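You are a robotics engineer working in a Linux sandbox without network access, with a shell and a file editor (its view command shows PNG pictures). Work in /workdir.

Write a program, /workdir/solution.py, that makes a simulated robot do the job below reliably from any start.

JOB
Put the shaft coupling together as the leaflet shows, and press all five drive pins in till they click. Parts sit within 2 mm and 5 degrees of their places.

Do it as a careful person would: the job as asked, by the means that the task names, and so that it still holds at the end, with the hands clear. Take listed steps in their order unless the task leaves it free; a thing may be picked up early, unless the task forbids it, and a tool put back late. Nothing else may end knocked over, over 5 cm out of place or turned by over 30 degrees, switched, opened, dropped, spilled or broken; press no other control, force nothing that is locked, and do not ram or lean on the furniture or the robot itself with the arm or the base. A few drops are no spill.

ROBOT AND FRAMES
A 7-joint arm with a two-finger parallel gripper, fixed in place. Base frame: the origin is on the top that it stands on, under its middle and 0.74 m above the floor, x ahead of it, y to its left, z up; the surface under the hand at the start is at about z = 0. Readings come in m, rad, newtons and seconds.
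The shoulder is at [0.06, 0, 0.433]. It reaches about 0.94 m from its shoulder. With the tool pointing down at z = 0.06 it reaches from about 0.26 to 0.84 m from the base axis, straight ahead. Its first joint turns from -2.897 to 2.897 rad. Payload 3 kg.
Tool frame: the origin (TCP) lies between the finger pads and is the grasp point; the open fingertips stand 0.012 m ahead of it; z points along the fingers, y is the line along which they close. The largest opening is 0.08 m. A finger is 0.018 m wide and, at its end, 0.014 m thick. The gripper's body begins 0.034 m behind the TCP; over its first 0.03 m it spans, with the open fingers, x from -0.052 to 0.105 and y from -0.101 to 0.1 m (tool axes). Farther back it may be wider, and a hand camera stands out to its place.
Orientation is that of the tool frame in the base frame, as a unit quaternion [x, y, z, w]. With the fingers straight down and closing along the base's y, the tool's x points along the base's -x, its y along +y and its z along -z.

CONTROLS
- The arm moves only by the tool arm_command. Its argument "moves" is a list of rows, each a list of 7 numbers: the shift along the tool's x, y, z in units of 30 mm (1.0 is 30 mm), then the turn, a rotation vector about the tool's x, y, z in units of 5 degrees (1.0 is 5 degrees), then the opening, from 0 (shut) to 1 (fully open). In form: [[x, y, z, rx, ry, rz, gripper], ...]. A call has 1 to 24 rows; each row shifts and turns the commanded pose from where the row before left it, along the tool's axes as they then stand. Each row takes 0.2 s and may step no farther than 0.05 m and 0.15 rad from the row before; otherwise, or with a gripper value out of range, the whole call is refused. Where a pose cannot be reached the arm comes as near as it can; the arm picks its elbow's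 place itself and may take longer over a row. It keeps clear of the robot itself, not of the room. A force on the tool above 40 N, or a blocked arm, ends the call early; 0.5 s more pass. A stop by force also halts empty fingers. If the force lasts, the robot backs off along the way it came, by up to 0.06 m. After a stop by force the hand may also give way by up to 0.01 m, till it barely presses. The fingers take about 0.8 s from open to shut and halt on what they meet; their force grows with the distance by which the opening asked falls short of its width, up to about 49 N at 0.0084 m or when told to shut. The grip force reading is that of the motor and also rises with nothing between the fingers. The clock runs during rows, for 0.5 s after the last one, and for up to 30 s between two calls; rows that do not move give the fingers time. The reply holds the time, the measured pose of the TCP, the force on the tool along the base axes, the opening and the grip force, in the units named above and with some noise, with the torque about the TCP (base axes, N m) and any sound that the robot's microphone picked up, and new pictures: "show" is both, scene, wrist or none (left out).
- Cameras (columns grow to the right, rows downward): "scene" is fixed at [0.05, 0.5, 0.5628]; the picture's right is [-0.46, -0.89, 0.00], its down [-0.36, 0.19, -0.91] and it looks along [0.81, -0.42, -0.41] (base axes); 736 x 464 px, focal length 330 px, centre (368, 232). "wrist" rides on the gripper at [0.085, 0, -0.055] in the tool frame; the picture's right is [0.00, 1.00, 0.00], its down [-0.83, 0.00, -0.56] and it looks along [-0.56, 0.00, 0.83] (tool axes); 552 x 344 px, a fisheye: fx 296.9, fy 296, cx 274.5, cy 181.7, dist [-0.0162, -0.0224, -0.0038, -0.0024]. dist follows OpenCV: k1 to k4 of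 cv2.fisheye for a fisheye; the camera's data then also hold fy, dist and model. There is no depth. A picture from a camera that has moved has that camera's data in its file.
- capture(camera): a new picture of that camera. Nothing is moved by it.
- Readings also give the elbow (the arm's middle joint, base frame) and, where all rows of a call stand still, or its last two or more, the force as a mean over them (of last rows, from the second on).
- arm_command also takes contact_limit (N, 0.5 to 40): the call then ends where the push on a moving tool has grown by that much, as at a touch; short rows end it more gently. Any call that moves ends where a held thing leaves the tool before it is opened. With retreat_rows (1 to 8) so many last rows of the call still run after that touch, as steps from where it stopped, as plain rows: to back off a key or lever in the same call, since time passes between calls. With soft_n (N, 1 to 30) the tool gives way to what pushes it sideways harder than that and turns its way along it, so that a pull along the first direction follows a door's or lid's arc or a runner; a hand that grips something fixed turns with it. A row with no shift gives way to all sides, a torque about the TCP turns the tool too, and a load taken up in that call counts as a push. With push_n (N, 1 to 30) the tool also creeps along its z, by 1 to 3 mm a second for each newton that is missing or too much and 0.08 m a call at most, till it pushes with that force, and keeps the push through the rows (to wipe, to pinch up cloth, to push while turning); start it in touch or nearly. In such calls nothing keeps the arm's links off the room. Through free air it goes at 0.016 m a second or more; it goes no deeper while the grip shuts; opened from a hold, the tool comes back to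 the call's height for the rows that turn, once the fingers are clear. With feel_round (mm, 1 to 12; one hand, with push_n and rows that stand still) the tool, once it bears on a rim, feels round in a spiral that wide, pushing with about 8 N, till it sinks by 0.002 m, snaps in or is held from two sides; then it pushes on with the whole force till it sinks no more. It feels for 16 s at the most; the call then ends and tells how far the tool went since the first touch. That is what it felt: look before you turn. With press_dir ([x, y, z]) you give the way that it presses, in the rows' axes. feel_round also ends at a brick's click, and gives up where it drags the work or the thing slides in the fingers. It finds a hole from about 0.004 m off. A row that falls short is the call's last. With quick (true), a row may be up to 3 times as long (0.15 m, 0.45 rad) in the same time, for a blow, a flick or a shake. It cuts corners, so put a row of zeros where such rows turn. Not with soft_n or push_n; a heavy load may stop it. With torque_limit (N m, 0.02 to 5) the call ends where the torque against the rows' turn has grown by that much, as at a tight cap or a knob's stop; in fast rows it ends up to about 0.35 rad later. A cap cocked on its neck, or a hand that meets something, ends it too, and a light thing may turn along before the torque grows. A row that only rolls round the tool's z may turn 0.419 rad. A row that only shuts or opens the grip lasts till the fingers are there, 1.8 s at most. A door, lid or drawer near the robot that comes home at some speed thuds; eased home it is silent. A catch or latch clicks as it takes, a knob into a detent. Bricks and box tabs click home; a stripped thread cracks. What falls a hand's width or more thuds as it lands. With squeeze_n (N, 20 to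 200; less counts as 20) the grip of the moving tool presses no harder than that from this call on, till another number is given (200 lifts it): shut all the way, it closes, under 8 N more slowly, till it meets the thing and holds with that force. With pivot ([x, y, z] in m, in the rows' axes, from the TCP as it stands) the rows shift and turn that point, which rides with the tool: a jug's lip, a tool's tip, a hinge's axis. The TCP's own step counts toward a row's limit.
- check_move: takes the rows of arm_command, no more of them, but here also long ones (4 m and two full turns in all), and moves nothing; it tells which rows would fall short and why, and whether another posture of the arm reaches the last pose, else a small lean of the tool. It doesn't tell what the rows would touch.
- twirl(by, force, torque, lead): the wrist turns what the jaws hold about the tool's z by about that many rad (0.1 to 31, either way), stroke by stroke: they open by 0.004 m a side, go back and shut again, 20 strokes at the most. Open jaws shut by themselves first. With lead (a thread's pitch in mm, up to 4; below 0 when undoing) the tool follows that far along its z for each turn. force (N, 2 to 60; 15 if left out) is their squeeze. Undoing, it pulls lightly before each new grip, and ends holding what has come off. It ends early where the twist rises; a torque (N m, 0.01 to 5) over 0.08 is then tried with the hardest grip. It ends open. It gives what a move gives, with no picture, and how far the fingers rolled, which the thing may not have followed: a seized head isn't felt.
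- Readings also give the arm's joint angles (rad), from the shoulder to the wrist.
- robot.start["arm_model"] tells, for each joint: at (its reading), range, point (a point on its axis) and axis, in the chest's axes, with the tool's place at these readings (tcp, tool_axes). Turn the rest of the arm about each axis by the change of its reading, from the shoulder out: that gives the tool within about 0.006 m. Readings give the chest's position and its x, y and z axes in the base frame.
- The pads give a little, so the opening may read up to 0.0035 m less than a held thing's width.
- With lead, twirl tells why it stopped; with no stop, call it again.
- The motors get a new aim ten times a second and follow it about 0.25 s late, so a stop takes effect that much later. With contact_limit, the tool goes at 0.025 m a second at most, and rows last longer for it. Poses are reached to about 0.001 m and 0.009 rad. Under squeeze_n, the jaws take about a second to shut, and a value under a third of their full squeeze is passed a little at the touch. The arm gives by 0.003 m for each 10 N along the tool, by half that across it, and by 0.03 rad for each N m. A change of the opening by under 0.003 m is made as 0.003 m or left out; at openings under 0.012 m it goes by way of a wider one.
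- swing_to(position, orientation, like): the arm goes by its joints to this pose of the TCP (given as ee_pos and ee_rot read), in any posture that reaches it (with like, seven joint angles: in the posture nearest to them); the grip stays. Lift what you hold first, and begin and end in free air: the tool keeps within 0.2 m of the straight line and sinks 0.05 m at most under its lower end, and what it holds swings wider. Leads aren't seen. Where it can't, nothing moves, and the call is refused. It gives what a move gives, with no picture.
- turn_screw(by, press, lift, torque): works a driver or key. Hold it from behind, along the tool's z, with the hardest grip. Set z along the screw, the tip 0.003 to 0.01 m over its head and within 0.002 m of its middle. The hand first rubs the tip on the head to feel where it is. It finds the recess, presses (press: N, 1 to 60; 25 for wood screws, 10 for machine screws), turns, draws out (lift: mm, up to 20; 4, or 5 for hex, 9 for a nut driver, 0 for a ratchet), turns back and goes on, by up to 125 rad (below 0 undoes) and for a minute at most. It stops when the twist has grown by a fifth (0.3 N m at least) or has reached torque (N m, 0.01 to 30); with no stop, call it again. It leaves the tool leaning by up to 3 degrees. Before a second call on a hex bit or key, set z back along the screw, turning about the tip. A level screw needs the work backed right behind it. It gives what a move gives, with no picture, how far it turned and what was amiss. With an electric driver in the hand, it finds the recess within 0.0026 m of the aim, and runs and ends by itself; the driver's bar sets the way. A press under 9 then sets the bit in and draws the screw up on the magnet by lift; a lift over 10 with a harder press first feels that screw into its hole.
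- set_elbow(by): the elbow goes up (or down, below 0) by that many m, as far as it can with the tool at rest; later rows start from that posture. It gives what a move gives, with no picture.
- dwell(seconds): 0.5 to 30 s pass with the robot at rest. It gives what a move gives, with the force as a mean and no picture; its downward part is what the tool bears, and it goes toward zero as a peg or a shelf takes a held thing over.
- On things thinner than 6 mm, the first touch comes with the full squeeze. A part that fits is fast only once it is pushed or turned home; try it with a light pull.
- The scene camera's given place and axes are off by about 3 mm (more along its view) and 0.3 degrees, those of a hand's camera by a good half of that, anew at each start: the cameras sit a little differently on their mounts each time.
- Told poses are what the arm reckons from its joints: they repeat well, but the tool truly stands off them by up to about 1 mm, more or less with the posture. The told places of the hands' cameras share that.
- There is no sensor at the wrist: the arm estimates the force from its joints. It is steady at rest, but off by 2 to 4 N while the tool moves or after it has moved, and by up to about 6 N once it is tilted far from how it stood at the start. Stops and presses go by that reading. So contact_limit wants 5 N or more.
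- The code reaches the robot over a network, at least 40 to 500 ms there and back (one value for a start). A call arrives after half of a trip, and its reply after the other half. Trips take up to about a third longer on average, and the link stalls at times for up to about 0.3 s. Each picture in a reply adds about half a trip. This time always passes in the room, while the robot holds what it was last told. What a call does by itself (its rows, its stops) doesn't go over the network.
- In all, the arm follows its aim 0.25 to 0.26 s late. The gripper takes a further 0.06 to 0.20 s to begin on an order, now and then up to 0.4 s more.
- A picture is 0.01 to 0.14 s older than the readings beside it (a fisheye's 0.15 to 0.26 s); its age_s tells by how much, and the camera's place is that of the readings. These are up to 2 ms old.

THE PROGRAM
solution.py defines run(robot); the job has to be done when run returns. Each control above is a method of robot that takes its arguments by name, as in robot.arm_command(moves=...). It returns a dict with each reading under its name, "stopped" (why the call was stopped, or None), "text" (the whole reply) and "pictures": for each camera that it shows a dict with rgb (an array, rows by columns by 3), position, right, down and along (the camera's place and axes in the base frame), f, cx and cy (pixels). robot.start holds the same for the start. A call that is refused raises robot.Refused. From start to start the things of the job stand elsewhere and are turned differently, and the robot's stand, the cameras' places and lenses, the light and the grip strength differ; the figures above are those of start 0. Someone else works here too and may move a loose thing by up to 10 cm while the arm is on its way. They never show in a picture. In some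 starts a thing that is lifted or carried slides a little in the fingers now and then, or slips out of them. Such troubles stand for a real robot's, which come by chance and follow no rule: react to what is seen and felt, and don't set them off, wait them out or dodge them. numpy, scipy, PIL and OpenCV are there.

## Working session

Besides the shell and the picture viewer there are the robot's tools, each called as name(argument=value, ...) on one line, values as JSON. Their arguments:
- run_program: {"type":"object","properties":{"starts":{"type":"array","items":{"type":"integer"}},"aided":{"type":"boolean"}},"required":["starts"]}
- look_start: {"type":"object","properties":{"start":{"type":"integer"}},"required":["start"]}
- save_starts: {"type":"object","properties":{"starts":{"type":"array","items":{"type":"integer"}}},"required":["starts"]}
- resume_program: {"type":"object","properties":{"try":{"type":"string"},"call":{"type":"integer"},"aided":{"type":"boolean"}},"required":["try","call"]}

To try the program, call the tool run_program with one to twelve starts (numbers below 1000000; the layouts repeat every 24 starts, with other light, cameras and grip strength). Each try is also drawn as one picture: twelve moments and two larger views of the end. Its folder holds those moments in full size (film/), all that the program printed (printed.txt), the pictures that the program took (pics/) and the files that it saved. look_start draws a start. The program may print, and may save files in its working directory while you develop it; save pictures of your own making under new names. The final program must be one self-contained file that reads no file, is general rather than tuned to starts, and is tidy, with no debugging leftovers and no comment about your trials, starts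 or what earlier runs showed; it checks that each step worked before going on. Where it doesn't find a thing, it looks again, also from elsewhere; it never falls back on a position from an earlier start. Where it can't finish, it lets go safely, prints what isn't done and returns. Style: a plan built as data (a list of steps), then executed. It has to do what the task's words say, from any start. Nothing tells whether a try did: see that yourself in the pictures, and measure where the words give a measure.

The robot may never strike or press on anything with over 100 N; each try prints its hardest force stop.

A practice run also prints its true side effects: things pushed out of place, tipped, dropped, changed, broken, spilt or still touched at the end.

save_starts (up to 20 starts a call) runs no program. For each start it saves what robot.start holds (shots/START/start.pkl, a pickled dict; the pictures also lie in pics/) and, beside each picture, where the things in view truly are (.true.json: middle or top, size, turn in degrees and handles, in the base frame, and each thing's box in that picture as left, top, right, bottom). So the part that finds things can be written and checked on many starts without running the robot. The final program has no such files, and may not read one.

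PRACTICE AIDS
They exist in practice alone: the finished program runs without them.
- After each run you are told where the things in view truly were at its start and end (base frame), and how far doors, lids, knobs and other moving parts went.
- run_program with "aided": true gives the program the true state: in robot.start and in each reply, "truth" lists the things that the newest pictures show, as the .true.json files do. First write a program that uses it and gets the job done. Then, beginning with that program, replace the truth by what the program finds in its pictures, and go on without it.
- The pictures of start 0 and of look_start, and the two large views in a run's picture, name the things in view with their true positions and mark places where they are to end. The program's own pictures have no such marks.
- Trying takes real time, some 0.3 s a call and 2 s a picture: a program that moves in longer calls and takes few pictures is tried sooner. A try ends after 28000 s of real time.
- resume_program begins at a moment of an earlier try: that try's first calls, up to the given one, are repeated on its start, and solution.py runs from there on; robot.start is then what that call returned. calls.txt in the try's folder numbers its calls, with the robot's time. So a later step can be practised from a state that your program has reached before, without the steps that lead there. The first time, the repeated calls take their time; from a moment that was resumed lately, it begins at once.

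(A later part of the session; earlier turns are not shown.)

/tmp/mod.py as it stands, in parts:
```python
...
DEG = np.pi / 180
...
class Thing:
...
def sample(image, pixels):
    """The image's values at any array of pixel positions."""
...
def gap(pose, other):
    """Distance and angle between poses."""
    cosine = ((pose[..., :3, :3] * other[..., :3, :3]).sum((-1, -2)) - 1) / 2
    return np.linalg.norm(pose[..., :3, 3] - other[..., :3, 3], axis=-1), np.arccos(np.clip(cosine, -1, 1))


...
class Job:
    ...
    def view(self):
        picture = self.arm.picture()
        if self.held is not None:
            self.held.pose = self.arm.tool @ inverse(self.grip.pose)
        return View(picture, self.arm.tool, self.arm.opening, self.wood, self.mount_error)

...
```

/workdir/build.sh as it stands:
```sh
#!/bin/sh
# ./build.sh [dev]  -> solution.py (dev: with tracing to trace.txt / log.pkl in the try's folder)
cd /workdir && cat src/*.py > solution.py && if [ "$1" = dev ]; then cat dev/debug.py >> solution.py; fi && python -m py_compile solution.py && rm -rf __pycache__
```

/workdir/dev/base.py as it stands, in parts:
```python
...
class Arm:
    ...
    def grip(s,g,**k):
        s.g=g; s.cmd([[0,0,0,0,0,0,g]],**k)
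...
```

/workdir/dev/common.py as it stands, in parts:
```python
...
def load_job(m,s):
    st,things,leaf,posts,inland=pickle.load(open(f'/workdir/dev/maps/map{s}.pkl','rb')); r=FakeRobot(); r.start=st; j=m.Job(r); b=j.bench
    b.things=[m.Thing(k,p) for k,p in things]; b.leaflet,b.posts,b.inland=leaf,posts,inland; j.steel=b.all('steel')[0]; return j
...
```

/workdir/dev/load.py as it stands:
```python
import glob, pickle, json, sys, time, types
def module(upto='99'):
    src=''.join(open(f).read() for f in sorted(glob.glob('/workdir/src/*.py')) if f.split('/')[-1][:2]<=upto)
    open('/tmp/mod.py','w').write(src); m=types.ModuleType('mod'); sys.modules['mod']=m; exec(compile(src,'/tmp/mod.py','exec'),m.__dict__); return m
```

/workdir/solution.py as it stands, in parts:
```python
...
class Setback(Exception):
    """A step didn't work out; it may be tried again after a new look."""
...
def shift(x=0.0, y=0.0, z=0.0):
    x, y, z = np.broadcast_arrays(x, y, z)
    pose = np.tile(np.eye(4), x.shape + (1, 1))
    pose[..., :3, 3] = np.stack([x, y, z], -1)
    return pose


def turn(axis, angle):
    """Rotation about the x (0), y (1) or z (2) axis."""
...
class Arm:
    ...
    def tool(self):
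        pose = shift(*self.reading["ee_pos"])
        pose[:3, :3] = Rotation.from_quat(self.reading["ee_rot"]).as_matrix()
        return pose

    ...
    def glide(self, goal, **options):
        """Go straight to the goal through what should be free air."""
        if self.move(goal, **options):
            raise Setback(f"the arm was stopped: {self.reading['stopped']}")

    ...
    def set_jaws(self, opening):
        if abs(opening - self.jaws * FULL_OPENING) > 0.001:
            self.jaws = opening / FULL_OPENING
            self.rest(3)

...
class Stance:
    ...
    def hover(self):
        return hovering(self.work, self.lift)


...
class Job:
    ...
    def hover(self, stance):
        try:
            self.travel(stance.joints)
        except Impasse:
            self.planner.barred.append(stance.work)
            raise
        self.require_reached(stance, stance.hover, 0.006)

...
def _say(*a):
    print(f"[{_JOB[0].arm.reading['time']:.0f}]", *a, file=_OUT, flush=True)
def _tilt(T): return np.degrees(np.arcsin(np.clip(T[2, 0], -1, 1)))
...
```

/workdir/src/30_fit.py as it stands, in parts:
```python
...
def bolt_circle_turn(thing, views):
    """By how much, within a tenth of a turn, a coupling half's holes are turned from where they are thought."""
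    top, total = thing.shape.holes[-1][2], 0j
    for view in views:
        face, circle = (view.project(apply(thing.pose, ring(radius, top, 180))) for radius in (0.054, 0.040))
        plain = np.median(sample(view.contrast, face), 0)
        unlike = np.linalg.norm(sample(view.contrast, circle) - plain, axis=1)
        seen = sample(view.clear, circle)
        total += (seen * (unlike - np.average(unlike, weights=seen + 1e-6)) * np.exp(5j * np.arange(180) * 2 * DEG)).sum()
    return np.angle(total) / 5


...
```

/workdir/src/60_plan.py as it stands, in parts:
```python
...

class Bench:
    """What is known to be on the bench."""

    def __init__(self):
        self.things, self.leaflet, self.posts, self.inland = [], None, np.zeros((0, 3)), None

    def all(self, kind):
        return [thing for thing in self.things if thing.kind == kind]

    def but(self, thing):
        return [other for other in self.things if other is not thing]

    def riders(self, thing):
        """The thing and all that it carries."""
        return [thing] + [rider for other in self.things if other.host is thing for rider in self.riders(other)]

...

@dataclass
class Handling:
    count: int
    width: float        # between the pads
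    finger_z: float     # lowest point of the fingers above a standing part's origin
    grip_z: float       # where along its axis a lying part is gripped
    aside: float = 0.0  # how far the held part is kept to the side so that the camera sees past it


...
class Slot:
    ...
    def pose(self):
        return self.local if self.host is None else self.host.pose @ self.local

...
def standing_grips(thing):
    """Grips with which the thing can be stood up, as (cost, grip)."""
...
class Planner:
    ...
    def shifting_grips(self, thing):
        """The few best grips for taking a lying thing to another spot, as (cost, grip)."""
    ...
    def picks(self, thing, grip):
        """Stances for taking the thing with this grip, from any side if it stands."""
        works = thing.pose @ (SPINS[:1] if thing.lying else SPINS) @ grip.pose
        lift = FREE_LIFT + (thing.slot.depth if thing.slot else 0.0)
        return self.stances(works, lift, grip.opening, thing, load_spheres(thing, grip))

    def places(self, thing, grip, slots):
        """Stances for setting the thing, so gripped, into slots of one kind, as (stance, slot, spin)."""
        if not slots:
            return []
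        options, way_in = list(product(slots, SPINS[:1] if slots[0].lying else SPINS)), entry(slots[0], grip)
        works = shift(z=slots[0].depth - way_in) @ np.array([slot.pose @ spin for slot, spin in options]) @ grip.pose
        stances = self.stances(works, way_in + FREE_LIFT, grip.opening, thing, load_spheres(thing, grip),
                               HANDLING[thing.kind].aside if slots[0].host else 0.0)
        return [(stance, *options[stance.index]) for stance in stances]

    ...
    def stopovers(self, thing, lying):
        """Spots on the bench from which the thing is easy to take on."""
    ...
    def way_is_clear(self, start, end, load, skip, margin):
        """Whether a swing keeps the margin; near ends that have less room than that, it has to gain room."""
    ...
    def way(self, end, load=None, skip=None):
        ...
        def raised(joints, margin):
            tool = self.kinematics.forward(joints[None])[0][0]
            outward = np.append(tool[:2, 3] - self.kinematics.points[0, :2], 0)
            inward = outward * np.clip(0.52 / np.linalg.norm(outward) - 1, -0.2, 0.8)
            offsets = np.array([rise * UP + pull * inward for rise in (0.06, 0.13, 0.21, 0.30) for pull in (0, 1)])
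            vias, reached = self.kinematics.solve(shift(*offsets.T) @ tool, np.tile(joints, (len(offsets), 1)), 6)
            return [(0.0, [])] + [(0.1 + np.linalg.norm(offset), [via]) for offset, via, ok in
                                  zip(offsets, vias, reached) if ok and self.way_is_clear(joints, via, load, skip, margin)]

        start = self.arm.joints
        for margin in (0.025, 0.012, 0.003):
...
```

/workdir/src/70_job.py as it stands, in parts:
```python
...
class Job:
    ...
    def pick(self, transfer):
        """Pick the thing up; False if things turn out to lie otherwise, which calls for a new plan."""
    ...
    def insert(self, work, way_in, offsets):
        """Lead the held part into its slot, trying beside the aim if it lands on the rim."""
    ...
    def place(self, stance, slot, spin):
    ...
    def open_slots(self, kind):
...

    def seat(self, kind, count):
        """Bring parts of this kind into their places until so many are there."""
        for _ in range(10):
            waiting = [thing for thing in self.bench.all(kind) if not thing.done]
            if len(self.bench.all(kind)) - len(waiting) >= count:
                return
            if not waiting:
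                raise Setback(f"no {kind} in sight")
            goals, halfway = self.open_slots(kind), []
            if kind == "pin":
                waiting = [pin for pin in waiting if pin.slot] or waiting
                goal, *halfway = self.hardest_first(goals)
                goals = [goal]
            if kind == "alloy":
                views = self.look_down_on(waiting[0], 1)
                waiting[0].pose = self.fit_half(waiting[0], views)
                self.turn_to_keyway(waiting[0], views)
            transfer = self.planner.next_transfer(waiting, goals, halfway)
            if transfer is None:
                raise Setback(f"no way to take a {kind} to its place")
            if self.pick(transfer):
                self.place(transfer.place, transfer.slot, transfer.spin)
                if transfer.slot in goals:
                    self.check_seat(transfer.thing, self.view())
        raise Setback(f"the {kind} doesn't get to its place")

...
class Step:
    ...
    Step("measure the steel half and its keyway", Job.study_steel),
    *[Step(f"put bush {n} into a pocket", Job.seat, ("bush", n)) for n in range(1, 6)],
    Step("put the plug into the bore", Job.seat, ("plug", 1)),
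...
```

```bash
cd /workdir && python - <<'EOF'
p='src/60_plan.py'; s=open(p).read()
s=s.replace('''    def riders(self, thing):
''','''    def plus(self, thing):
        """The bench as it would be with one more thing."""
        return replace(self, things=self.things + [thing])

    def riders(self, thing):
''')
s=s.replace('''class Bench:
    """What is known to be on the bench."""

    def __init__(self):
        self.things, self.leaflet, self.posts, self.inland = [], None, np.zeros((0, 3)), None
''','''@dataclass
class Bench:
    """What is known to be on the bench."""
    things: list = field(default_factory=list)
    leaflet: np.ndarray = None      # its pose
    posts: np.ndarray = field(default_factory=lambda: np.zeros((0, 3)))     # stand-ins for anything else
    inland: np.ndarray = None       # map of the distance from the bench's edge
''')
s=s.replace('''    def places(self, thing, grip, slots):
''','''    def awkwardness(self, thing):
        """The least cost of getting hold of a lying thing."""
        def least(grips):
            return min((style + pick.cost for style, grip in grips for pick in self.picks(thing, grip)), default=np.inf)

        plain = least(standing_grips(thing))
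        return plain if plain < 3.0 else min(plain, least(self.shifting_grips(thing)))

    def places(self, thing, grip, slots):
''')
open(p,'w').write(s)
p='src/70_job.py'; s=open(p).read()
s=s.replace('''    def seat(self, kind, count):
''','''    def make_room(self):
        """Move away the pins that would be hard to get at beside the finished coupling."""
        later = Planner(self.bench.plus(Thing("alloy", self.open_slots("alloy")[0].pose)), self.arm)
        for pin in self.bench.all("pin"):
            for _ in range(3):
                awkward = later.awkwardness(pin) if gap(pin.pose, self.steel.pose)[0] < 0.25 else 0.0
                if awkward < 3.5 or awkward < self.planner.awkwardness(pin) + 1.0:
                    break
                transfer = self.planner.transfer([pin], self.planner.stopovers(pin, lying=True))
                if transfer is not None and self.pick(transfer):
                    self.place(transfer.place, transfer.slot, transfer.spin)

    def seat(self, kind, count):
''')
s=s.replace('''    *[Step(f"put bush {n}''','''    Step("move away pins that the coupling would hem in", Job.make_room),
    *[Step(f"put bush {n}''')
open(p,'w').write(s)
EOF
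cd dev && export OMP_NUM_THREADS=1 && cat > /tmp/t22.py <<'EOF'
import sys; sys.path.insert(0,'/workdir/dev')
from common import *
m=module('70'); globals().update(m.__dict__)
for s in map(int,sys.argv[1:]):
    j=load_job(m,s); t0=time.time()
    later = Planner(j.bench.plus(Thing("alloy", j.open_slots("alloy")[0].pose)), j.arm)
    out=[]
    for pin in j.bench.all('pin'):
        d=gap(pin.pose,j.steel.pose)[0]
        if d<0.25:
            a,b=later.awkwardness(pin),j.planner.awkwardness(pin)
            o=f'd{d:.2f} {b:.1f}->{a:.1f}'
            if not (a<3.5 or a<b+1):
                t=j.planner.transfer([pin], j.planner.stopovers(pin, lying=True)); o+=f' MOVE {t and (t.cost, t.slot.pose[:2,3])}'
            out.append(o)
    print(s,' | '.join(out),f'{time.time()-t0:.0f}s',flush=True)
EOF
(python /tmp/t22.py $(seq 24 35) > /tmp/o1.txt 2>&1 &) ; sleep 1; python /tmp/t22.py $(seq 36 47) > /tmp/o2.txt 2>&1; sleep 20; cat /tmp/o1.txt /tmp/o2.txt
```

```text
24 d0.24 1.3->1.3 4s
25  0s
26 d0.11 1.0->1.1 | d0.16 1.4->1.5 | d0.19 1.2->1.2 22s
27 d0.16 0.6->0.8 | d0.23 1.5->1.5 | d0.17 2.7->2.7 12s
28 d0.11 0.8->0.8 | d0.25 0.9->0.9 7s
29 d0.13 0.8->0.9 | d0.17 0.6->0.8 | d0.13 1.2->1.5 | d0.19 2.4->2.4 16s
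30 d0.23 1.1->1.1 | d0.23 1.2->1.2 1s
31 d0.22 0.7->0.7 1s
32 d0.20 3.0->3.0 | d0.25 2.1->2.1 | d0.13 1.1->1.6 11s
33 d0.21 1.6->1.6 | d0.15 0.9->0.9 | d0.16 1.0->1.0 15s
34 d0.22 1.7->1.7 | d0.23 1.7->1.7 | d0.14 1.2->1.6 13s
35 d0.17 2.2->2.7 | d0.22 0.6->0.6 20s
36 d0.19 1.2->1.5 0s
37 d0.22 0.4->0.4 0s
38 d0.22 0.5->0.8 | d0.24 2.0->2.0 | d0.20 1.0->1.5 2s
39 d0.13 0.9->0.9 | d0.20 1.3->1.3 13s
40 d0.12 2.7->2.7 | d0.09 1.4->1.7 | d0.13 0.7->1.0 | d0.22 1.3->1.5 | d0.24 1.5->1.5 20s
41 d0.18 0.6->0.7 2s
42 d0.22 2.0->2.0 | d0.19 1.7->2.3 1s
43 d0.14 1.4->1.6 | d0.18 2.6->2.6 9s
44 d0.13 3.0->3.0 | d0.19 2.9->2.9 | d0.19 2.8->2.8 | d0.22 3.4->3.4 32s
45 d0.12 1.9->4.7 MOVE (np.float64(2.0562477224465217), array([0.48, 0.4 ])) | d0.24 2.7->2.7 | d0.14 2.2->2.2 | d0.22 1.9->1.9 21s
46 d0.12 1.7->2.0 | d0.13 1.3->1.9 23s
47 d0.20 1.6->2.0 | d0.25 0.9->0.9 6s
```

```bash
cd /workdir && ./build.sh && awk 'length>120{print FILENAME": "FNR": "length": "$0}' src/*.py; python - <<'EOF'
import ast,re,collections
src=open('/workdir/solution.py').read(); t=ast.parse(src)
words=collections.Counter(re.findall(r'[A-Za-z_][A-Za-z_0-9]*',src))
for n in ast.walk(t):
    if isinstance(n,(ast.FunctionDef,ast.ClassDef)) and words[n.name]<2: print('unused def',n.name)
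    if isinstance(n,ast.Name) and isinstance(n.ctx,ast.Store) and words[n.id]<2: print('unused name',n.id,n.lineno)
    if isinstance(n,ast.Attribute) and isinstance(n.ctx,ast.Store) and len(re.findall(r'\.'+n.attr+r'\b',src))<2: print('unused attr',n.attr,n.lineno)
for f in ast.walk(t):
    if isinstance(f,ast.FunctionDef):
        loads={n.id for n in ast.walk(f) if isinstance(n,ast.Name) and isinstance(n.ctx,ast.Load)}
        stores={n.id for n in ast.walk(f) if isinstance(n,ast.Name) and isinstance(n.ctx,ast.Store)}|{a.arg for a in f.args.args}
        u=stores-loads-{'_','self'}
        if u: print(f.name,'unused locals',u)
EOF
```

```text
src/30_fit.py: 117: 122:         total += (seen * (unlike - np.average(unlike, weights=seen + 1e-6)) * np.exp(5j * np.arange(180) * 2 * DEG)).sum()
src/60_plan.py: 424: 123:                                   zip(offsets, vias, reached) if ok and self.way_is_clear(joints, via, load, skip, margin)]
src/60_plan.py: 430: 121:             pairs = sorted(product(raised(start, margin), raised(end, margin)), key=lambda pair: pair[0][0] + pair[1][0])
unused def run
```

```bash
cd /workdir && python - <<'EOF'
p='src/30_fit.py'; s=open(p).read()
s=s.replace('''        seen = sample(view.clear, circle)
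        total += (seen * (unlike - np.average(unlike, weights=seen + 1e-6)) * np.exp(5j * np.arange(180) * 2 * DEG)).sum()
''','''        seen = sample(view.clear, circle)
        unlike -= np.average(unlike, weights=seen + 1e-6)
        total += (seen * unlike * np.exp(5j * np.arange(180) * 2 * DEG)).sum()
''')
open(p,'w').write(s)
p='src/60_plan.py'; s=open(p).read()
s=s.replace('''            return [(0.0, [])] + [(0.1 + np.linalg.norm(offset), [via]) for offset, via, ok in
                                  zip(offsets, vias, reached) if ok and self.way_is_clear(joints, via, load, skip, margin)]
''','''            return [(0.0, [])] + [(0.1 + np.linalg.norm(offset), [via])
                                  for offset, via in zip(offsets[reached], vias[reached])
                                  if self.way_is_clear(joints, via, load, skip, margin)]
''')
s=s.replace('''            pairs = sorted(product(raised(start, margin), raised(end, margin)), key=lambda pair: pair[0][0] + pair[1][0])
            for (_, out), (_, back) in pairs[1:]:
''','''            pairs = product(raised(start, margin), raised(end, margin))
            for (_, out), (_, back) in sorted(pairs, key=lambda pair: pair[0][0] + pair[1][0])[1:]:
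''')
open(p,'w').write(s)
EOF
./build.sh dev; grep -l -E "bushL|plugL" runs/0*/trace.txt; grep -h -E "SETBACK|ON TOP" runs/021*/trace.txt | sed 's/^\[[0-9]*\] //' | sort | uniq -c; cat dev/resume.py; cat dev/summ.py
```

```text
      2 !! SETBACK in pick the arm was stopped: stopped in row 1: the held thing left the tool; the commanded pose is now the measured one
      1 !! SETBACK in pick the arm was stopped: stopped in row 2: the held thing left the tool; the commanded pose is now the measured one
      2 !! SETBACK in pick the arm was stopped: stopped in row 3: the held thing left the tool; the commanded pose is now the measured one
      2 !! SETBACK in pick the arm was stopped: stopped in row 4: the held thing left the tool; the commanded pose is now the measured one
      2 !! SETBACK in pick the bush isn't between the fingers
      1 !! SETBACK in pick the pin isn't between the fingers
"""python dev/resume.py TRY STEP [ENDSTEP] [extra.py]: dev build that resumes; prints the call number"""
import sys,pickle,subprocess,glob
d=glob.glob(f'/workdir/runs/{sys.argv[1]}*')[0]; n=int(sys.argv[2]); end=int(sys.argv[3]) if sys.argv[3:] else 99
t=[e[2]['time'] for e in pickle.load(open(d+'/log.pkl','rb')) if e[:2]==('state',n)][0]
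call=min((abs(float(l.split()[1])-t),int(l.split()[0])) for l in open(d+'/calls.txt'))
subprocess.run(['./build.sh','dev'],cwd='/workdir')
open('/workdir/solution.py','a').write(f"\n_RESUME = ({d+'/log.pkl'!r}, {n}, {end})\n"+''.join(open(f).read() for f in sys.argv[4:]))
print(d.split('/')[-1],'call',call)
"""python dev/summ.py 010 [starts] : one line per try + oddities"""
import sys,glob,re
for d in sorted(glob.glob(f'/workdir/runs/{sys.argv[1]}_*')):
    if sys.argv[2:] and d.split('start')[-1] not in sys.argv[2:]: continue
    L=open(d+'/trace.txt').read().split('\n'); seq=''; odd=[]; grips=[]
    for l in L:
        l=re.sub(' +',' ',l)
        if 'PLAN' in l: k=l.split()[3]; seq+=' '+{'bush':'b','plug':'g','alloy':'a','pin':'p'}[k]+('>B'+l.split()[2][1:] if '-> bench' in l else '')
        elif 'TOUCH' in l: seq+='.'
        elif 'pick False' in l: seq+='?'
        elif 'insert False' in l: seq+='X'
        elif l.split()[1:2]==['STEP']: pass
        elif 'REFUSED' in l: seq+='R'
        elif ' push ' in l: seq+='!' if 'True' in l else '~'
        elif 'SETBACK' in l: seq+=' ##'; odd.append(l[:100])
        elif 'snap' in l and 'STOP' not in l: pass
        elif any(w in l for w in('STOP','heard','reach','short','posture','Error','Traceback')): odd.append(l[:150])
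        elif 'measure_grip' in l:
            grips.append(l)
            if len(grips)%2==0:
                a,b=[float(x.split('sup ')[1][:4]) for x in grips[-2:]]
                if a<.65 or b>a+.25: odd.append(grips[-2][:120]+' || '+grips[-1].split('sup')[1][:90])
        elif 'sup ' in l and float(l.split('sup ')[1][:4])<.55 and 'block' not in l: odd.append(l[:130])
    print(d.split('/')[-1],seq,L[-2])
    for o in odd[:int(__import__('os').environ.get('N',14))]: print('    ',o)
```

```bash
cd /workdir && grep -H -E "left the tool" runs/0*/trace.txt | grep -v SETBACK | sed -E 's/runs\///; s/\/trace.txt//; s/stopped in//; s/the held thing left the tool//' | cut -c1-170; echo; grep -H -E "SETBACK" runs/0*/trace.txt | grep -v "left the tool" | sed -E 's/runs\///; s/\/trace.txt//' | cut -c1-130 | awk '{$2="";print}' | sed -E 's/:\[[0-9]*\]//' | sort | uniq -c | head -50
```

```text
010_start40:[94]     arm_command STOP  row 4:  [] F [1.1, -0.3, -0.3] at [553.5  93.6  82.5]
010_start40:[350]     swing_to STOP  [] F [1.1, 0.2, 0.8] at [589.4  82.  113.5]
010_start40:[700]     swing_to STOP  [] F [0.9, -0.6, 0.1] at [485.7 271.6  95.4]
013_start33:[473]     swing_to STOP  [] F [-0.3, -0.7, -0.6] at [552.9 147.6 101.4]
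013_start33:[679]     arm_command STOP  row 3:  [] F [0.2, 0.3, -4.8] at [502.1  48.8  62.5]
013_start37:[701]     swing_to STOP  [] F [-0.6, 0.2, -0.1] at [ 68.4 534.3  75.4]
013_start37:[1118]     swing_to STOP  ['heard: thud'] F [-1.5, 0.3, 0.5] at [541.1 -17.8 288.8]
013_start43:[207]     swing_to STOP  ['heard: thud'] F [2.6, 0.6, -1.6] at [737.9 296.  115.4]
013_start43:[877]     swing_to STOP  ['heard: thud'] F [-2.8, 4.0, -5.2] at [578.8 405.4 152.6]
013_start44:[478]     swing_to STOP  ['heard: thud'] F [1.6, -0.5, -1.3] at [ 49.2 519.3 192.7]
013_start46:[627]     swing_to STOP  [] F [2.3, 0.2, -1.5] at [462.4 258.  159.3]
013_start47:[387]     swing_to STOP  [] F [-0.1, 2.7, -0.9] at [207.2 565.5  92.4]
013_start47:[606]     swing_to STOP  [] F [2.0, 0.5, -1.8] at [222.  465.7 107.1]
013_start47:[757]     swing_to STOP  [] F [2.4, 0.4, -2.9] at [ 74.2 546.   72.9]
021_start43:[533]     swing_to STOP  ['heard: thud'] F [0.4, 1.1, -1.7] at [556.2 337.9  85.4]
021_start43:[798]     arm_command STOP  row 4:  [] F [1.3, -0.3, -3.6] at [614.1 113.5  69.1]
021_start48:[422]     arm_command STOP  row 4:  [] F [0.3, 0.1, -1.3] at [450.5 -12.4  58. ]
021_start51:[308]     arm_command STOP  row 3:  [] F [-0.5, -1.8, -0.1] at [274.9 175.7  81. ]
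021_start52:[604]     arm_command STOP  row 2:  [] F [-1.8, -1.0, -0.6] at [211.  256.7  32.9]
021_start55:[152]     swing_to STOP  [] F [-2.1, 1.3, 0.3] at [583.8 252.  110.8]
021_start58:[842]     arm_command STOP  row 3:  [] F [0.5, -0.7, 0.0] at [460.7 -80.9  41.5]
021_start71:[459]     arm_command STOP  row 1:  [] F [-2.4, 1.7, -1.1] at [ 71.7 584.3  32.8]
021_start71:[683]     arm_command STOP  row 3:  [] F [-0.1, -0.6, -2.0] at [289.9 464.6  72. ]
021_start71:[1193]     arm_command STOP  row 1:  [] F [0.3, -0.1, -0.6] at [432.5 226.9  30.3]

      1 009_start26  SETBACK in pick the pin isn't where it was
      1 010_start36  SETBACK in pick the bush isn't between the fingers
      1 010_start41  SETBACK in push_down swing_to was refused: it found no way there; nothing moved
      1 021_start63  SETBACK in pick the bush isn't between the fingers
      1 021_start69  SETBACK in pick the bush isn't between the fingers
      1 021_start69  SETBACK in pick the pin isn't between the fingers
```

```bash
cd /workdir && cat > dev/faults.py <<'EOF'

# ===== dev only: drop parts on purpose to practise the recovery =====
import collections as _co
_FAULTS = {('bush', 1): 'hover', ('bush', 4): 'tilt', ('bush', 7): 'hover', ('plug', 1): 'tilt', ('plug', 3): 'hover', ('alloy', 1): 'drop', ('pin', 2): 'hover', ('pin', 6): 'hover'}
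_COUNT = _co.Counter(); _place0 = Job.place
def _place(self, stance, slot, spin):
    kind = self.held.kind
    if slot.host is None: return _place0(self, stance, slot, spin)
    _COUNT[kind] += 1; mode = _FAULTS.get((kind, _COUNT[kind]))
    if mode is None: return _place0(self, stance, slot, spin)
    if mode == 'hover':
        self.hover(stance)
        to = self.steel.pose[:3, 3] - self.arm.tool[:3, 3]; to[2] = 0
        self.arm.glide(shift(*(to * (0.0 if kind == 'plug' else 0.3) + [0.008, 0.012, 0])) @ self.arm.tool)
    if mode == 'tilt':
        T = self.arm.tool; self.arm.glide(shift(z=0.02) @ T @ turn(1, (62 - _tilt(T)) * DEG))
    _say('FAULT', kind, mode)
    self.arm.set_jaws(self.grip.opening + 0.02); self.arm.set_jaws(0.0)
    raise Setback('dropped on purpose')
Job.place = _place
EOF
./build.sh dev && cat dev/faults.py >> solution.py
```

```text
(no output)
```

run_program(starts=[45,26,30,36], aided=true)

```text
start 45: the program ran to its end; ended at 65 s after 26 calls; force stops 0; side effects: none; picture: runs/022_start45/film.png
truly, at the start (base frame, m): steel coupling half middle [0.595, 0.093, 0.023], turned -55.0 degrees; centring plug middle [0.442, 0.093, 0.02], turned 46.0 degrees; alloy coupling half middle [0.283, -0.078, 0.019], turned -153.0 degrees; buffer bush middle [0.584, 0.322, 0.01], turned -173.0 degrees; buffer bush middle [0.647, 0.18, 0.01], turned 64.0 degrees; buffer bush middle [0.747, 0.118, 0.01], turned 101.0 degrees; buffer bush middle [0.685, 0.289, 0.01], turned 149.0 degrees; buffer bush middle [0.593, 0.233, 0.01], turned -74.0 degrees; drive pin middle [0.709, 0.048, 0.008], turned -131.0 degrees; drive pin middle [0.555, -0.194, 0.008], turned 102.0 degrees; drive pin middle [0.556, -0.144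, 0.008], turned 37.0 degrees; drive pin middle [0.466, 0.179, 0.008], turned -77.0 degrees; drive pin middle [0.351, 0.048, 0.008], turned 78.0 degrees
truly, at the end (base frame, m): steel coupling half middle [0.595, 0.093, 0.023], turned -55.0 degrees; centring plug middle [0.442, 0.093, 0.02], turned 46.0 degrees; alloy coupling half middle [0.283, -0.078, 0.019], turned -153.0 degrees; buffer bush middle [0.584, 0.322, 0.01], turned -173.0 degrees; buffer bush middle [0.647, 0.18, 0.01], turned 64.0 degrees; buffer bush middle [0.747, 0.118, 0.01], turned 101.0 degrees; buffer bush middle [0.685, 0.289, 0.01], turned 149.0 degrees; buffer bush middle [0.593, 0.233, 0.01], turned -74.0 degrees; drive pin middle [0.709, 0.048, 0.008], turned -131.0 degrees; drive pin middle [0.555, -0.194, 0.008], turned 102.0 degrees; drive pin middle [0.556, -0.144, 0.008], turned 37.0 degrees; drive pin middle [0.466, 0.179, 0.008], turned -77.0 degrees; drive pin middle [0.351, 0.048, 0.008], turned 78.0 degrees; shaft coupling leaflet middle [0.854, 0.011, 0.133], turned -137.0 degrees; pin block middle [0.487, -0.146, 0.013], turned -129.0 degrees
~~~~~^^^^^^^^^^^^^^^^^^^^^^
  File "solution.py", line 1672, in make_room
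    later = Planner(self.bench.plus(Thing("alloy", self.open_slots("alloy")[0].pose)), self.arm)
  File "solution.py", line 1086, in __init__
    self.bench, self.arm, self.kinematics = bench, arm, Kinematics(arm.reading)
                                                        ~~~~~~~~~~^^^^^^^^^^^^^
  File "solution.py", line 698, in __init__
    model, chest, origin = start["arm_model"], np.array(start["chest axes"]), np.array(start["chest position"])
                           ~~~~~^^^^^^^^^^^^^
KeyError: 'arm_model'

start 26: the program ran to its end; ended at 61 s after 26 calls; force stops 0; side effects: none; picture: runs/022_start26/film.png
truly, at the start (base frame, m): steel coupling half middle [0.587, 0.093, 0.023], turned 136.0 degrees; centring plug middle [0.404, -0.007, 0.02], turned -150.0 degrees; alloy coupling half middle [0.219, -0.06, 0.019], turned 131.0 degrees; buffer bush middle [0.701, 0.275, 0.01], turned -171.0 degrees; buffer bush middle [0.491, -0.027, 0.01], turned -52.0 degrees; buffer bush middle [0.442, 0.384, 0.01], turned 54.0 degrees; buffer bush middle [0.437, 0.248, 0.01], turned 75.0 degrees; buffer bush middle [0.493, 0.061, 0.01], turned -180.0 degrees; drive pin middle [0.706, 0.125, 0.008], turned 134.0 degrees; drive pin middle [0.422, 0.093, 0.008], turned 69.0 degrees; drive pin middle [0.385, -0.081, 0.008], turned 139.0 degrees; drive pin middle [0.381, 0.059, 0.008], turned 48.0 degrees; drive pin middle [0.455, -0.278, 0.008], turned 22.0 degrees; pin block middle [0.417, -0.191, 0.013], turned -135.0 degrees; shaft coupling leaflet middle [0.728, -0.134, 0.133], turned -135.0 degrees; rust guard aerosol can middle [0.368, -0.58, 0.095], turned -155.0 degrees
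truly, at the end (base frame, m): steel coupling half middle [0.587, 0.093, 0.023], turned 136.0 degrees; centring plug middle [0.404, -0.007, 0.02], turned -150.0 degrees; alloy coupling half middle [0.219, -0.06, 0.019], turned 131.0 degrees; buffer bush middle [0.701, 0.275, 0.01], turned -171.0 degrees; buffer bush middle [0.491, -0.027, 0.01], turned -52.0 degrees; buffer bush middle [0.442, 0.384, 0.01], turned 54.0 degrees; buffer bush middle [0.437, 0.248, 0.01], turned 75.0 degrees; buffer bush middle [0.493, 0.061, 0.01], turned -180.0 degrees; drive pin middle [0.706, 0.125, 0.008], turned 134.0 degrees; drive pin middle [0.422, 0.093, 0.008], turned 69.0 degrees; drive pin middle [0.385, -0.081, 0.008], turned 139.0 degrees; drive pin middle [0.381, 0.059, 0.008], turned 48.0 degrees; drive pin middle [0.455, -0.278, 0.008], turned 22.0 degrees; shaft coupling leaflet middle [0.728, -0.134, 0.133], turned -135.0 degrees; pin block middle [0.417, -0.191, 0.013], turned -135.0 degrees
~~~~~^^^^^^^^^^^^^^^^^^^^^^
  File "solution.py", line 1672, in make_room
    later = Planner(self.bench.plus(Thing("alloy", self.open_slots("alloy")[0].pose)), self.arm)
  File "solution.py", line 1086, in __init__
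    self.bench, self.arm, self.kinematics = bench, arm, Kinematics(arm.reading)
                                                        ~~~~~~~~~~^^^^^^^^^^^^^
  File "solution.py", line 698, in __init__
    model, chest, origin = start["arm_model"], np.array(start["chest axes"]), np.array(start["chest position"])
                           ~~~~~^^^^^^^^^^^^^
KeyError: 'arm_model'

start 30: the program ran to its end; ended at 62 s after 26 calls; force stops 0; side effects: none; picture: runs/022_start30/film.png
truly, at the start (base frame, m): steel coupling half middle [0.683, 0.176, 0.023], turned -77.0 degrees; centring plug middle [0.494, 0.061, 0.02], turned 67.0 degrees; alloy coupling half middle [0.325, -0.093, 0.019], turned -133.0 degrees; buffer bush middle [0.457, 0.012, 0.01], turned -171.0 degrees; buffer bush middle [0.765, 0.291, 0.01], turned 101.0 degrees; buffer bush middle [0.854, 0.152, 0.01], turned 74.0 degrees; buffer bush middle [0.571, 0.111, 0.01], turned -48.0 degrees; buffer bush middle [0.547, 0.276, 0.01], turned -147.0 degrees; drive pin middle [0.457, 0.082, 0.008], turned 30.0 degrees; drive pin middle [0.412, 0.052, 0.008], turned 7.0 degrees; drive pin middle [0.541, 0.014, 0.008], turned -107.0 degrees; drive pin middle [0.251, -0.209, 0.008], turned -146.0 degrees; drive pin middle [0.342, -0.295, 0.008], turned 116.0 degrees; pin block middle [0.453, -0.155, 0.013], turned -135.0 degrees; shaft coupling leaflet middle [0.714, -0.152, 0.133], turned -131.0 degrees
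truly, at the end (base frame, m): steel coupling half middle [0.683, 0.176, 0.023], turned -77.0 degrees; centring plug middle [0.494, 0.061, 0.02], turned 67.0 degrees; alloy coupling half middle [0.325, -0.093, 0.019], turned -133.0 degrees; buffer bush middle [0.457, 0.012, 0.01], turned -171.0 degrees; buffer bush middle [0.765, 0.291, 0.01], turned 101.0 degrees; buffer bush middle [0.854, 0.152, 0.01], turned 74.0 degrees; buffer bush middle [0.571, 0.111, 0.01], turned -48.0 degrees; buffer bush middle [0.547, 0.276, 0.01], turned -147.0 degrees; drive pin middle [0.457, 0.082, 0.008], turned 30.0 degrees; drive pin middle [0.412, 0.052, 0.008], turned 7.0 degrees; drive pin middle [0.541, 0.014, 0.008], turned -107.0 degrees; drive pin middle [0.251, -0.209, 0.008], turned -146.0 degrees; drive pin middle [0.342, -0.295, 0.008], turned 116.0 degrees; shaft coupling leaflet middle [0.714, -0.152, 0.133], turned -131.0 degrees; pin block middle [0.453, -0.155, 0.013], turned -135.0 degrees; paint marker middle [1.087, 0.183, 0.007], turned -160.0 degrees
~~~~~^^^^^^^^^^^^^^^^^^^^^^
  File "solution.py", line 1672, in make_room
    later = Planner(self.bench.plus(Thing("alloy", self.open_slots("alloy")[0].pose)), self.arm)
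  File "solution.py", line 1086, in __init__
    self.bench, self.arm, self.kinematics = bench, arm, Kinematics(arm.reading)
                                                        ~~~~~~~~~~^^^^^^^^^^^^^
  File "solution.py", line 698, in __init__
    model, chest, origin = start["arm_model"], np.array(start["chest axes"]), np.array(start["chest position"])
                           ~~~~~^^^^^^^^^^^^^
KeyError: 'arm_model'

start 36: the program ran to its end; ended at 64 s after 27 calls; force stops 0; side effects: none; picture: runs/022_start36/film.png
truly, at the start (base frame, m): steel coupling half middle [0.278, 0.483, 0.023], turned 12.0 degrees; centring plug middle [0.152, 0.491, 0.02], turned -176.0 degrees; alloy coupling half middle [0.192, 0.232, 0.019], turned -87.0 degrees; buffer bush middle [0.343, 0.696, 0.01], turned -62.0 degrees; buffer bush middle [0.449, 0.495, 0.01], turned 64.0 degrees; buffer bush middle [0.214, 0.743, 0.01], turned -86.0 degrees; buffer bush middle [0.438, 0.546, 0.01], turned 29.0 degrees; buffer bush middle [0.414, 0.412, 0.01], turned -37.0 degrees; drive pin middle [0.505, 0.401, 0.008], turned 17.0 degrees; drive pin middle [0.222, 0.318, 0.008], turned -164.0 degrees; drive pin middle [0.5, 0.11, 0.008], turned 167.0 degrees; drive pin middle [0.472, 0.166, 0.008], turned -4.0 degrees; drive pin middle [0.379, 0.121, 0.008], turned 135.0 degrees
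truly, at the end (base frame, m): steel coupling half middle [0.278, 0.483, 0.023], turned 12.0 degrees; centring plug middle [0.152, 0.491, 0.02], turned -176.0 degrees; alloy coupling half middle [0.192, 0.232, 0.019], turned -87.0 degrees; buffer bush middle [0.343, 0.696, 0.01], turned -62.0 degrees; buffer bush middle [0.449, 0.495, 0.01], turned 64.0 degrees; buffer bush middle [0.214, 0.743, 0.01], turned -86.0 degrees; buffer bush middle [0.438, 0.546, 0.01], turned 29.0 degrees; buffer bush middle [0.414, 0.412, 0.01], turned -37.0 degrees; drive pin middle [0.505, 0.401, 0.008], turned 17.0 degrees; drive pin middle [0.222, 0.318, 0.008], turned -164.0 degrees; drive pin middle [0.5, 0.11, 0.008], turned 167.0 degrees; drive pin middle [0.472, 0.166, 0.008], turned -4.0 degrees; drive pin middle [0.379, 0.121, 0.008], turned 135.0 degrees; pin block middle [0.414, 0.216, 0.013], turned -83.0 degrees; shaft coupling leaflet middle [0.634, 0.432, 0.133], turned -91.0 degrees
~~~~~^^^^^^^^^^^^^^^^^^^^^^
  File "solution.py", line 1672, in make_room
    later = Planner(self.bench.plus(Thing("alloy", self.open_slots("alloy")[0].pose)), self.arm)
  File "solution.py", line 1086, in __init__
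    self.bench, self.arm, self.kinematics = bench, arm, Kinematics(arm.reading)
                                                        ~~~~~~~~~~^^^^^^^^^^^^^
  File "solution.py", line 698, in __init__
    model, chest, origin = start["arm_model"], np.array(start["chest axes"]), np.array(start["chest position"])
                           ~~~~~^^^^^^^^^^^^^
KeyError: 'arm_model'
```

```bash
cd /workdir && sed -i 's/Kinematics(arm.reading)/Kinematics(arm.robot.start)/' src/60_plan.py && ./build.sh dev && cat dev/faults.py >> solution.py
```

```text
(no output)
```

run_program(starts=[45,26,30,36], aided=true)

```text
start 45: the program ran to its end; ended at 904 s after 339 calls; force stops 0; side effects: none; picture: runs/023_start45/film.png
truly, at the start (base frame, m): steel coupling half middle [0.595, 0.093, 0.023], turned -55.0 degrees; centring plug middle [0.442, 0.093, 0.02], turned 46.0 degrees; alloy coupling half middle [0.283, -0.078, 0.019], turned -153.0 degrees; buffer bush middle [0.584, 0.322, 0.01], turned -173.0 degrees; buffer bush middle [0.647, 0.18, 0.01], turned 64.0 degrees; buffer bush middle [0.747, 0.118, 0.01], turned 101.0 degrees; buffer bush middle [0.685, 0.289, 0.01], turned 149.0 degrees; buffer bush middle [0.593, 0.233, 0.01], turned -74.0 degrees; drive pin middle [0.709, 0.048, 0.008], turned -131.0 degrees; drive pin middle [0.555, -0.194, 0.008], turned 102.0 degrees; drive pin middle [0.556, -0.144, 0.008], turned 37.0 degrees; drive pin middle [0.466, 0.179, 0.008], turned -77.0 degrees; drive pin middle [0.351, 0.048, 0.008], turned 78.0 degrees
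truly, at the end (base frame, m): steel coupling half middle [0.595, 0.093, 0.023], turned -55.0 degrees; centring plug middle [0.442, 0.093, 0.02], turned 46.0 degrees; alloy coupling half middle [0.283, -0.078, 0.019], turned -153.0 degrees; buffer bush middle [0.633, 0.105, 0.04], turned 163.0 degrees; buffer bush middle [0.557, 0.106, 0.04], turned 49.0 degrees; buffer bush middle [0.618, 0.061, 0.04], turned 11.0 degrees; buffer bush middle [0.595, 0.133, 0.04], turned 135.0 degrees; buffer bush middle [0.599, 0.028, 0.011], turned -46.0 degrees; drive pin middle [0.486, 0.423, 0.008], turned -24.0 degrees; drive pin middle [0.555, -0.194, 0.008], turned 102.0 degrees; drive pin middle [0.556, -0.144, 0.008], turned 37.0 degrees; drive pin middle [0.466, 0.179, 0.008], turned -77.0 degrees; drive pin middle [0.351, 0.048, 0.008], turned 78.0 degrees; shaft coupling leaflet middle [0.854, 0.011, 0.133], turned -137.0 degrees; pin block middle [0.487, -0.146, 0.013], turned -129.0 degrees
put bush 1 into a pocket: dropped on purpose
put bush 3 into a pocket: dropped on purpose
put bush 5 into a pocket: no way to take a bush to its place
put bush 5 into a pocket: no way to take a bush to its place
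put bush 5 into a pocket: no way to take a bush to its place
put bush 5 into a pocket: no way to take a bush to its place
put bush 5 into a pocket: no way to take a bush to its place
put bush 5 into a pocket: no way to take a bush to its place
Not done: put bush 5 into a pocket; put the plug into the bore; put the alloy half on, keyway over keyway; set pin 1 into its hole; press pin 1 till it clicks; set pin 2 into its hole; press pin 2 till it clicks; set pin 3 into its hole; press pin 3 till it clicks; set pin 4 into its hole; press pin 4 till it clicks; set pin 5 into its hole; press pin 5 till it clicks; move clear

start 26: the program ran to its end; ended at 914 s after 347 calls; force stops 0; side effects: none; picture: runs/023_start26/film.png
truly, at the start (base frame, m): steel coupling half middle [0.587, 0.093, 0.023], turned 136.0 degrees; centring plug middle [0.404, -0.007, 0.02], turned -150.0 degrees; alloy coupling half middle [0.219, -0.06, 0.019], turned 131.0 degrees; buffer bush middle [0.701, 0.275, 0.01], turned -171.0 degrees; buffer bush middle [0.491, -0.027, 0.01], turned -52.0 degrees; buffer bush middle [0.442, 0.384, 0.01], turned 54.0 degrees; buffer bush middle [0.437, 0.248, 0.01], turned 75.0 degrees; buffer bush middle [0.493, 0.061, 0.01], turned -180.0 degrees; drive pin middle [0.706, 0.125, 0.008], turned 134.0 degrees; drive pin middle [0.422, 0.093, 0.008], turned 69.0 degrees; drive pin middle [0.385, -0.081, 0.008], turned 139.0 degrees; drive pin middle [0.381, 0.059, 0.008], turned 48.0 degrees; drive pin middle [0.455, -0.278, 0.008], turned 22.0 degrees; pin block middle [0.417, -0.191, 0.013], turned -135.0 degrees; shaft coupling leaflet middle [0.728, -0.134, 0.133], turned -135.0 degrees; rust guard aerosol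 can middle [0.368, -0.58, 0.095], turned -155.0 degrees
truly, at the end (base frame, m): steel coupling half middle [0.587, 0.094, 0.023], turned 136.0 degrees; centring plug middle [0.404, -0.007, 0.02], turned -150.0 degrees; alloy coupling half middle [0.219, -0.06, 0.019], turned 131.0 degrees; buffer bush middle [0.626, 0.088, 0.04], turned 175.0 degrees; buffer bush middle [0.564, 0.038, 0.01], turned -47.0 degrees; buffer bush middle [0.604, 0.129, 0.04], turned 19.0 degrees; buffer bush middle [0.557, 0.121, 0.04], turned 53.0 degrees; buffer bush middle [0.594, 0.054, 0.04], turned 176.0 degrees; drive pin middle [0.706, 0.125, 0.008], turned 134.0 degrees; drive pin middle [0.422, 0.093, 0.008], turned 69.0 degrees; drive pin middle [0.385, -0.081, 0.008], turned 139.0 degrees; drive pin middle [0.381, 0.059, 0.008], turned 48.0 degrees; drive pin middle [0.455, -0.278, 0.008], turned 22.0 degrees; shaft coupling leaflet middle [0.728, -0.134, 0.133], turned -135.0 degrees; pin block middle [0.417, -0.191, 0.013], turned -135.0 degrees
put bush 1 into a pocket: dropped on purpose
put bush 3 into a pocket: dropped on purpose
put bush 5 into a pocket: no way to take a bush to its place
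put bush 5 into a pocket: no way to take a bush to its place
put bush 5 into a pocket: no way to take a bush to its place
put bush 5 into a pocket: no way to take a bush to its place
put bush 5 into a pocket: no way to take a bush to its place
put bush 5 into a pocket: no way to take a bush to its place
Not done: put bush 5 into a pocket; put the plug into the bore; put the alloy half on, keyway over keyway; set pin 1 into its hole; press pin 1 till it clicks; set pin 2 into its hole; press pin 2 till it clicks; set pin 3 into its hole; press pin 3 till it clicks; set pin 4 into its hole; press pin 4 till it clicks; set pin 5 into its hole; press pin 5 till it clicks; move clear

start 30: the program ran to its end; ended at 1509 s after 568 calls; force stops 0; side effects: none; picture: runs/023_start30/film.png
truly, at the start (base frame, m): steel coupling half middle [0.683, 0.176, 0.023], turned -77.0 degrees; centring plug middle [0.494, 0.061, 0.02], turned 67.0 degrees; alloy coupling half middle [0.325, -0.093, 0.019], turned -133.0 degrees; buffer bush middle [0.457, 0.012, 0.01], turned -171.0 degrees; buffer bush middle [0.765, 0.291, 0.01], turned 101.0 degrees; buffer bush middle [0.854, 0.152, 0.01], turned 74.0 degrees; buffer bush middle [0.571, 0.111, 0.01], turned -48.0 degrees; buffer bush middle [0.547, 0.276, 0.01], turned -147.0 degrees; drive pin middle [0.457, 0.082, 0.008], turned 30.0 degrees; drive pin middle [0.412, 0.052, 0.008], turned 7.0 degrees; drive pin middle [0.541, 0.014, 0.008], turned -107.0 degrees; drive pin middle [0.251, -0.209, 0.008], turned -146.0 degrees; drive pin middle [0.342, -0.295, 0.008], turned 116.0 degrees; pin block middle [0.453, -0.155, 0.013], turned -135.0 degrees; shaft coupling leaflet middle [0.714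, -0.152, 0.133], turned -131.0 degrees
truly, at the end (base frame, m): steel coupling half middle [0.683, 0.176, 0.023], turned -77.0 degrees; centring plug middle [0.579, 0.06, 0.02], turned 163.0 degrees; alloy coupling half middle [0.325, -0.093, 0.019], turned -133.0 degrees; buffer bush middle [0.723, 0.173, 0.04], turned 174.0 degrees; buffer bush middle [0.698, 0.213, 0.04], turned 94.0 degrees; buffer bush middle [0.649, 0.155, 0.04], turned 83.0 degrees; buffer bush middle [0.692, 0.137, 0.04], turned -42.0 degrees; buffer bush middle [0.653, 0.202, 0.04], turned -163.0 degrees; drive pin middle [0.504, 0.004, 0.008], turned -117.0 degrees; drive pin middle [0.412, 0.052, 0.008], turned 7.0 degrees; drive pin middle [0.54, 0.016, 0.008], turned -177.0 degrees; drive pin middle [0.251, -0.209, 0.008], turned -146.0 degrees; drive pin middle [0.342, -0.295, 0.008], turned 116.0 degrees; shaft coupling leaflet middle [0.714, -0.152, 0.133], turned -131.0 degrees; pin block middle [0.453, -0.155, 0.013], turned -135.0 degrees
put bush 1 into a pocket: dropped on purpose
put bush 3 into a pocket: dropped on purpose
put bush 5 into a pocket: dropped on purpose
put bush 5 into a pocket: the bush isn't where it was
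put bush 5 into a pocket: the bush isn't where it was
put bush 5 into a pocket: the bush isn't where it was
put the plug into the bore: dropped on purpose
put the plug into the bore: the plug isn't where it was
put the plug into the bore: the plug isn't where it was
put the plug into the bore: the plug isn't where it was
put the plug into the bore: the plug isn't where it was
put the plug into the bore: the plug isn't where it was
Not done: put the plug into the bore; put the alloy half on, keyway over keyway; set pin 1 into its hole; press pin 1 till it clicks; set pin 2 into its hole; press pin 2 till it clicks; set pin 3 into its hole; press pin 3 till it clicks; set pin 4 into its hole; press pin 4 till it clicks; set pin 5 into its hole; press pin 5 till it clicks; move clear

start 36: the program ran to its end; ended at 652 s after 206 calls; force stops 0; side effects: none; picture: runs/023_start36/film.png
truly, at the start (base frame, m): steel coupling half middle [0.278, 0.483, 0.023], turned 12.0 degrees; centring plug middle [0.152, 0.491, 0.02], turned -176.0 degrees; alloy coupling half middle [0.192, 0.232, 0.019], turned -87.0 degrees; buffer bush middle [0.343, 0.696, 0.01], turned -62.0 degrees; buffer bush middle [0.449, 0.495, 0.01], turned 64.0 degrees; buffer bush middle [0.214, 0.743, 0.01], turned -86.0 degrees; buffer bush middle [0.438, 0.546, 0.01], turned 29.0 degrees; buffer bush middle [0.414, 0.412, 0.01], turned -37.0 degrees; drive pin middle [0.505, 0.401, 0.008], turned 17.0 degrees; drive pin middle [0.222, 0.318, 0.008], turned -164.0 degrees; drive pin middle [0.5, 0.11, 0.008], turned 167.0 degrees; drive pin middle [0.472, 0.166, 0.008], turned -4.0 degrees; drive pin middle [0.379, 0.121, 0.008], turned 135.0 degrees
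truly, at the end (base frame, m): steel coupling half middle [0.278, 0.483, 0.023], turned 12.0 degrees; centring plug middle [0.152, 0.491, 0.02], turned -176.0 degrees; alloy coupling half middle [0.192, 0.232, 0.019], turned -87.0 degrees; buffer bush middle [0.343, 0.696, 0.01], turned -62.0 degrees; buffer bush middle [0.281, 0.522, 0.052], turned 91.0 degrees; buffer bush middle [0.214, 0.743, 0.01], turned -86.0 degrees; buffer bush middle [0.438, 0.546, 0.01], turned 29.0 degrees; buffer bush middle [0.414, 0.412, 0.01], turned -37.0 degrees; drive pin middle [0.505, 0.401, 0.008], turned 17.0 degrees; drive pin middle [0.222, 0.318, 0.008], turned -164.0 degrees; drive pin middle [0.472, 0.166, 0.008], turned -4.0 degrees; drive pin middle [0.379, 0.121, 0.008], turned 135.0 degrees; shaft coupling leaflet middle [0.634, 0.432, 0.133], turned -91.0 degrees; pin block middle [0.414, 0.216, 0.013], turned -83.0 degrees
put bush 1 into a pocket: dropped on purpose
put bush 1 into a pocket: the bush doesn't show in its place
put bush 1 into a pocket: the bush isn't where it was
put bush 1 into a pocket: the bush doesn't show in its place
put bush 1 into a pocket: the bush doesn't show in its place
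put bush 1 into a pocket: the bush isn't where it was
Not done: put bush 1 into a pocket; put bush 2 into a pocket; put bush 3 into a pocket; put bush 4 into a pocket; put bush 5 into a pocket; put the plug into the bore; put the alloy half on, keyway over keyway; set pin 1 into its hole; press pin 1 till it clicks; set pin 2 into its hole; press pin 2 till it clicks; set pin 3 into its hole; press pin 3 till it clicks; set pin 4 into its hole; press pin 4 till it clicks; set pin 5 into its hole; press pin 5 till it clicks; move clear
```

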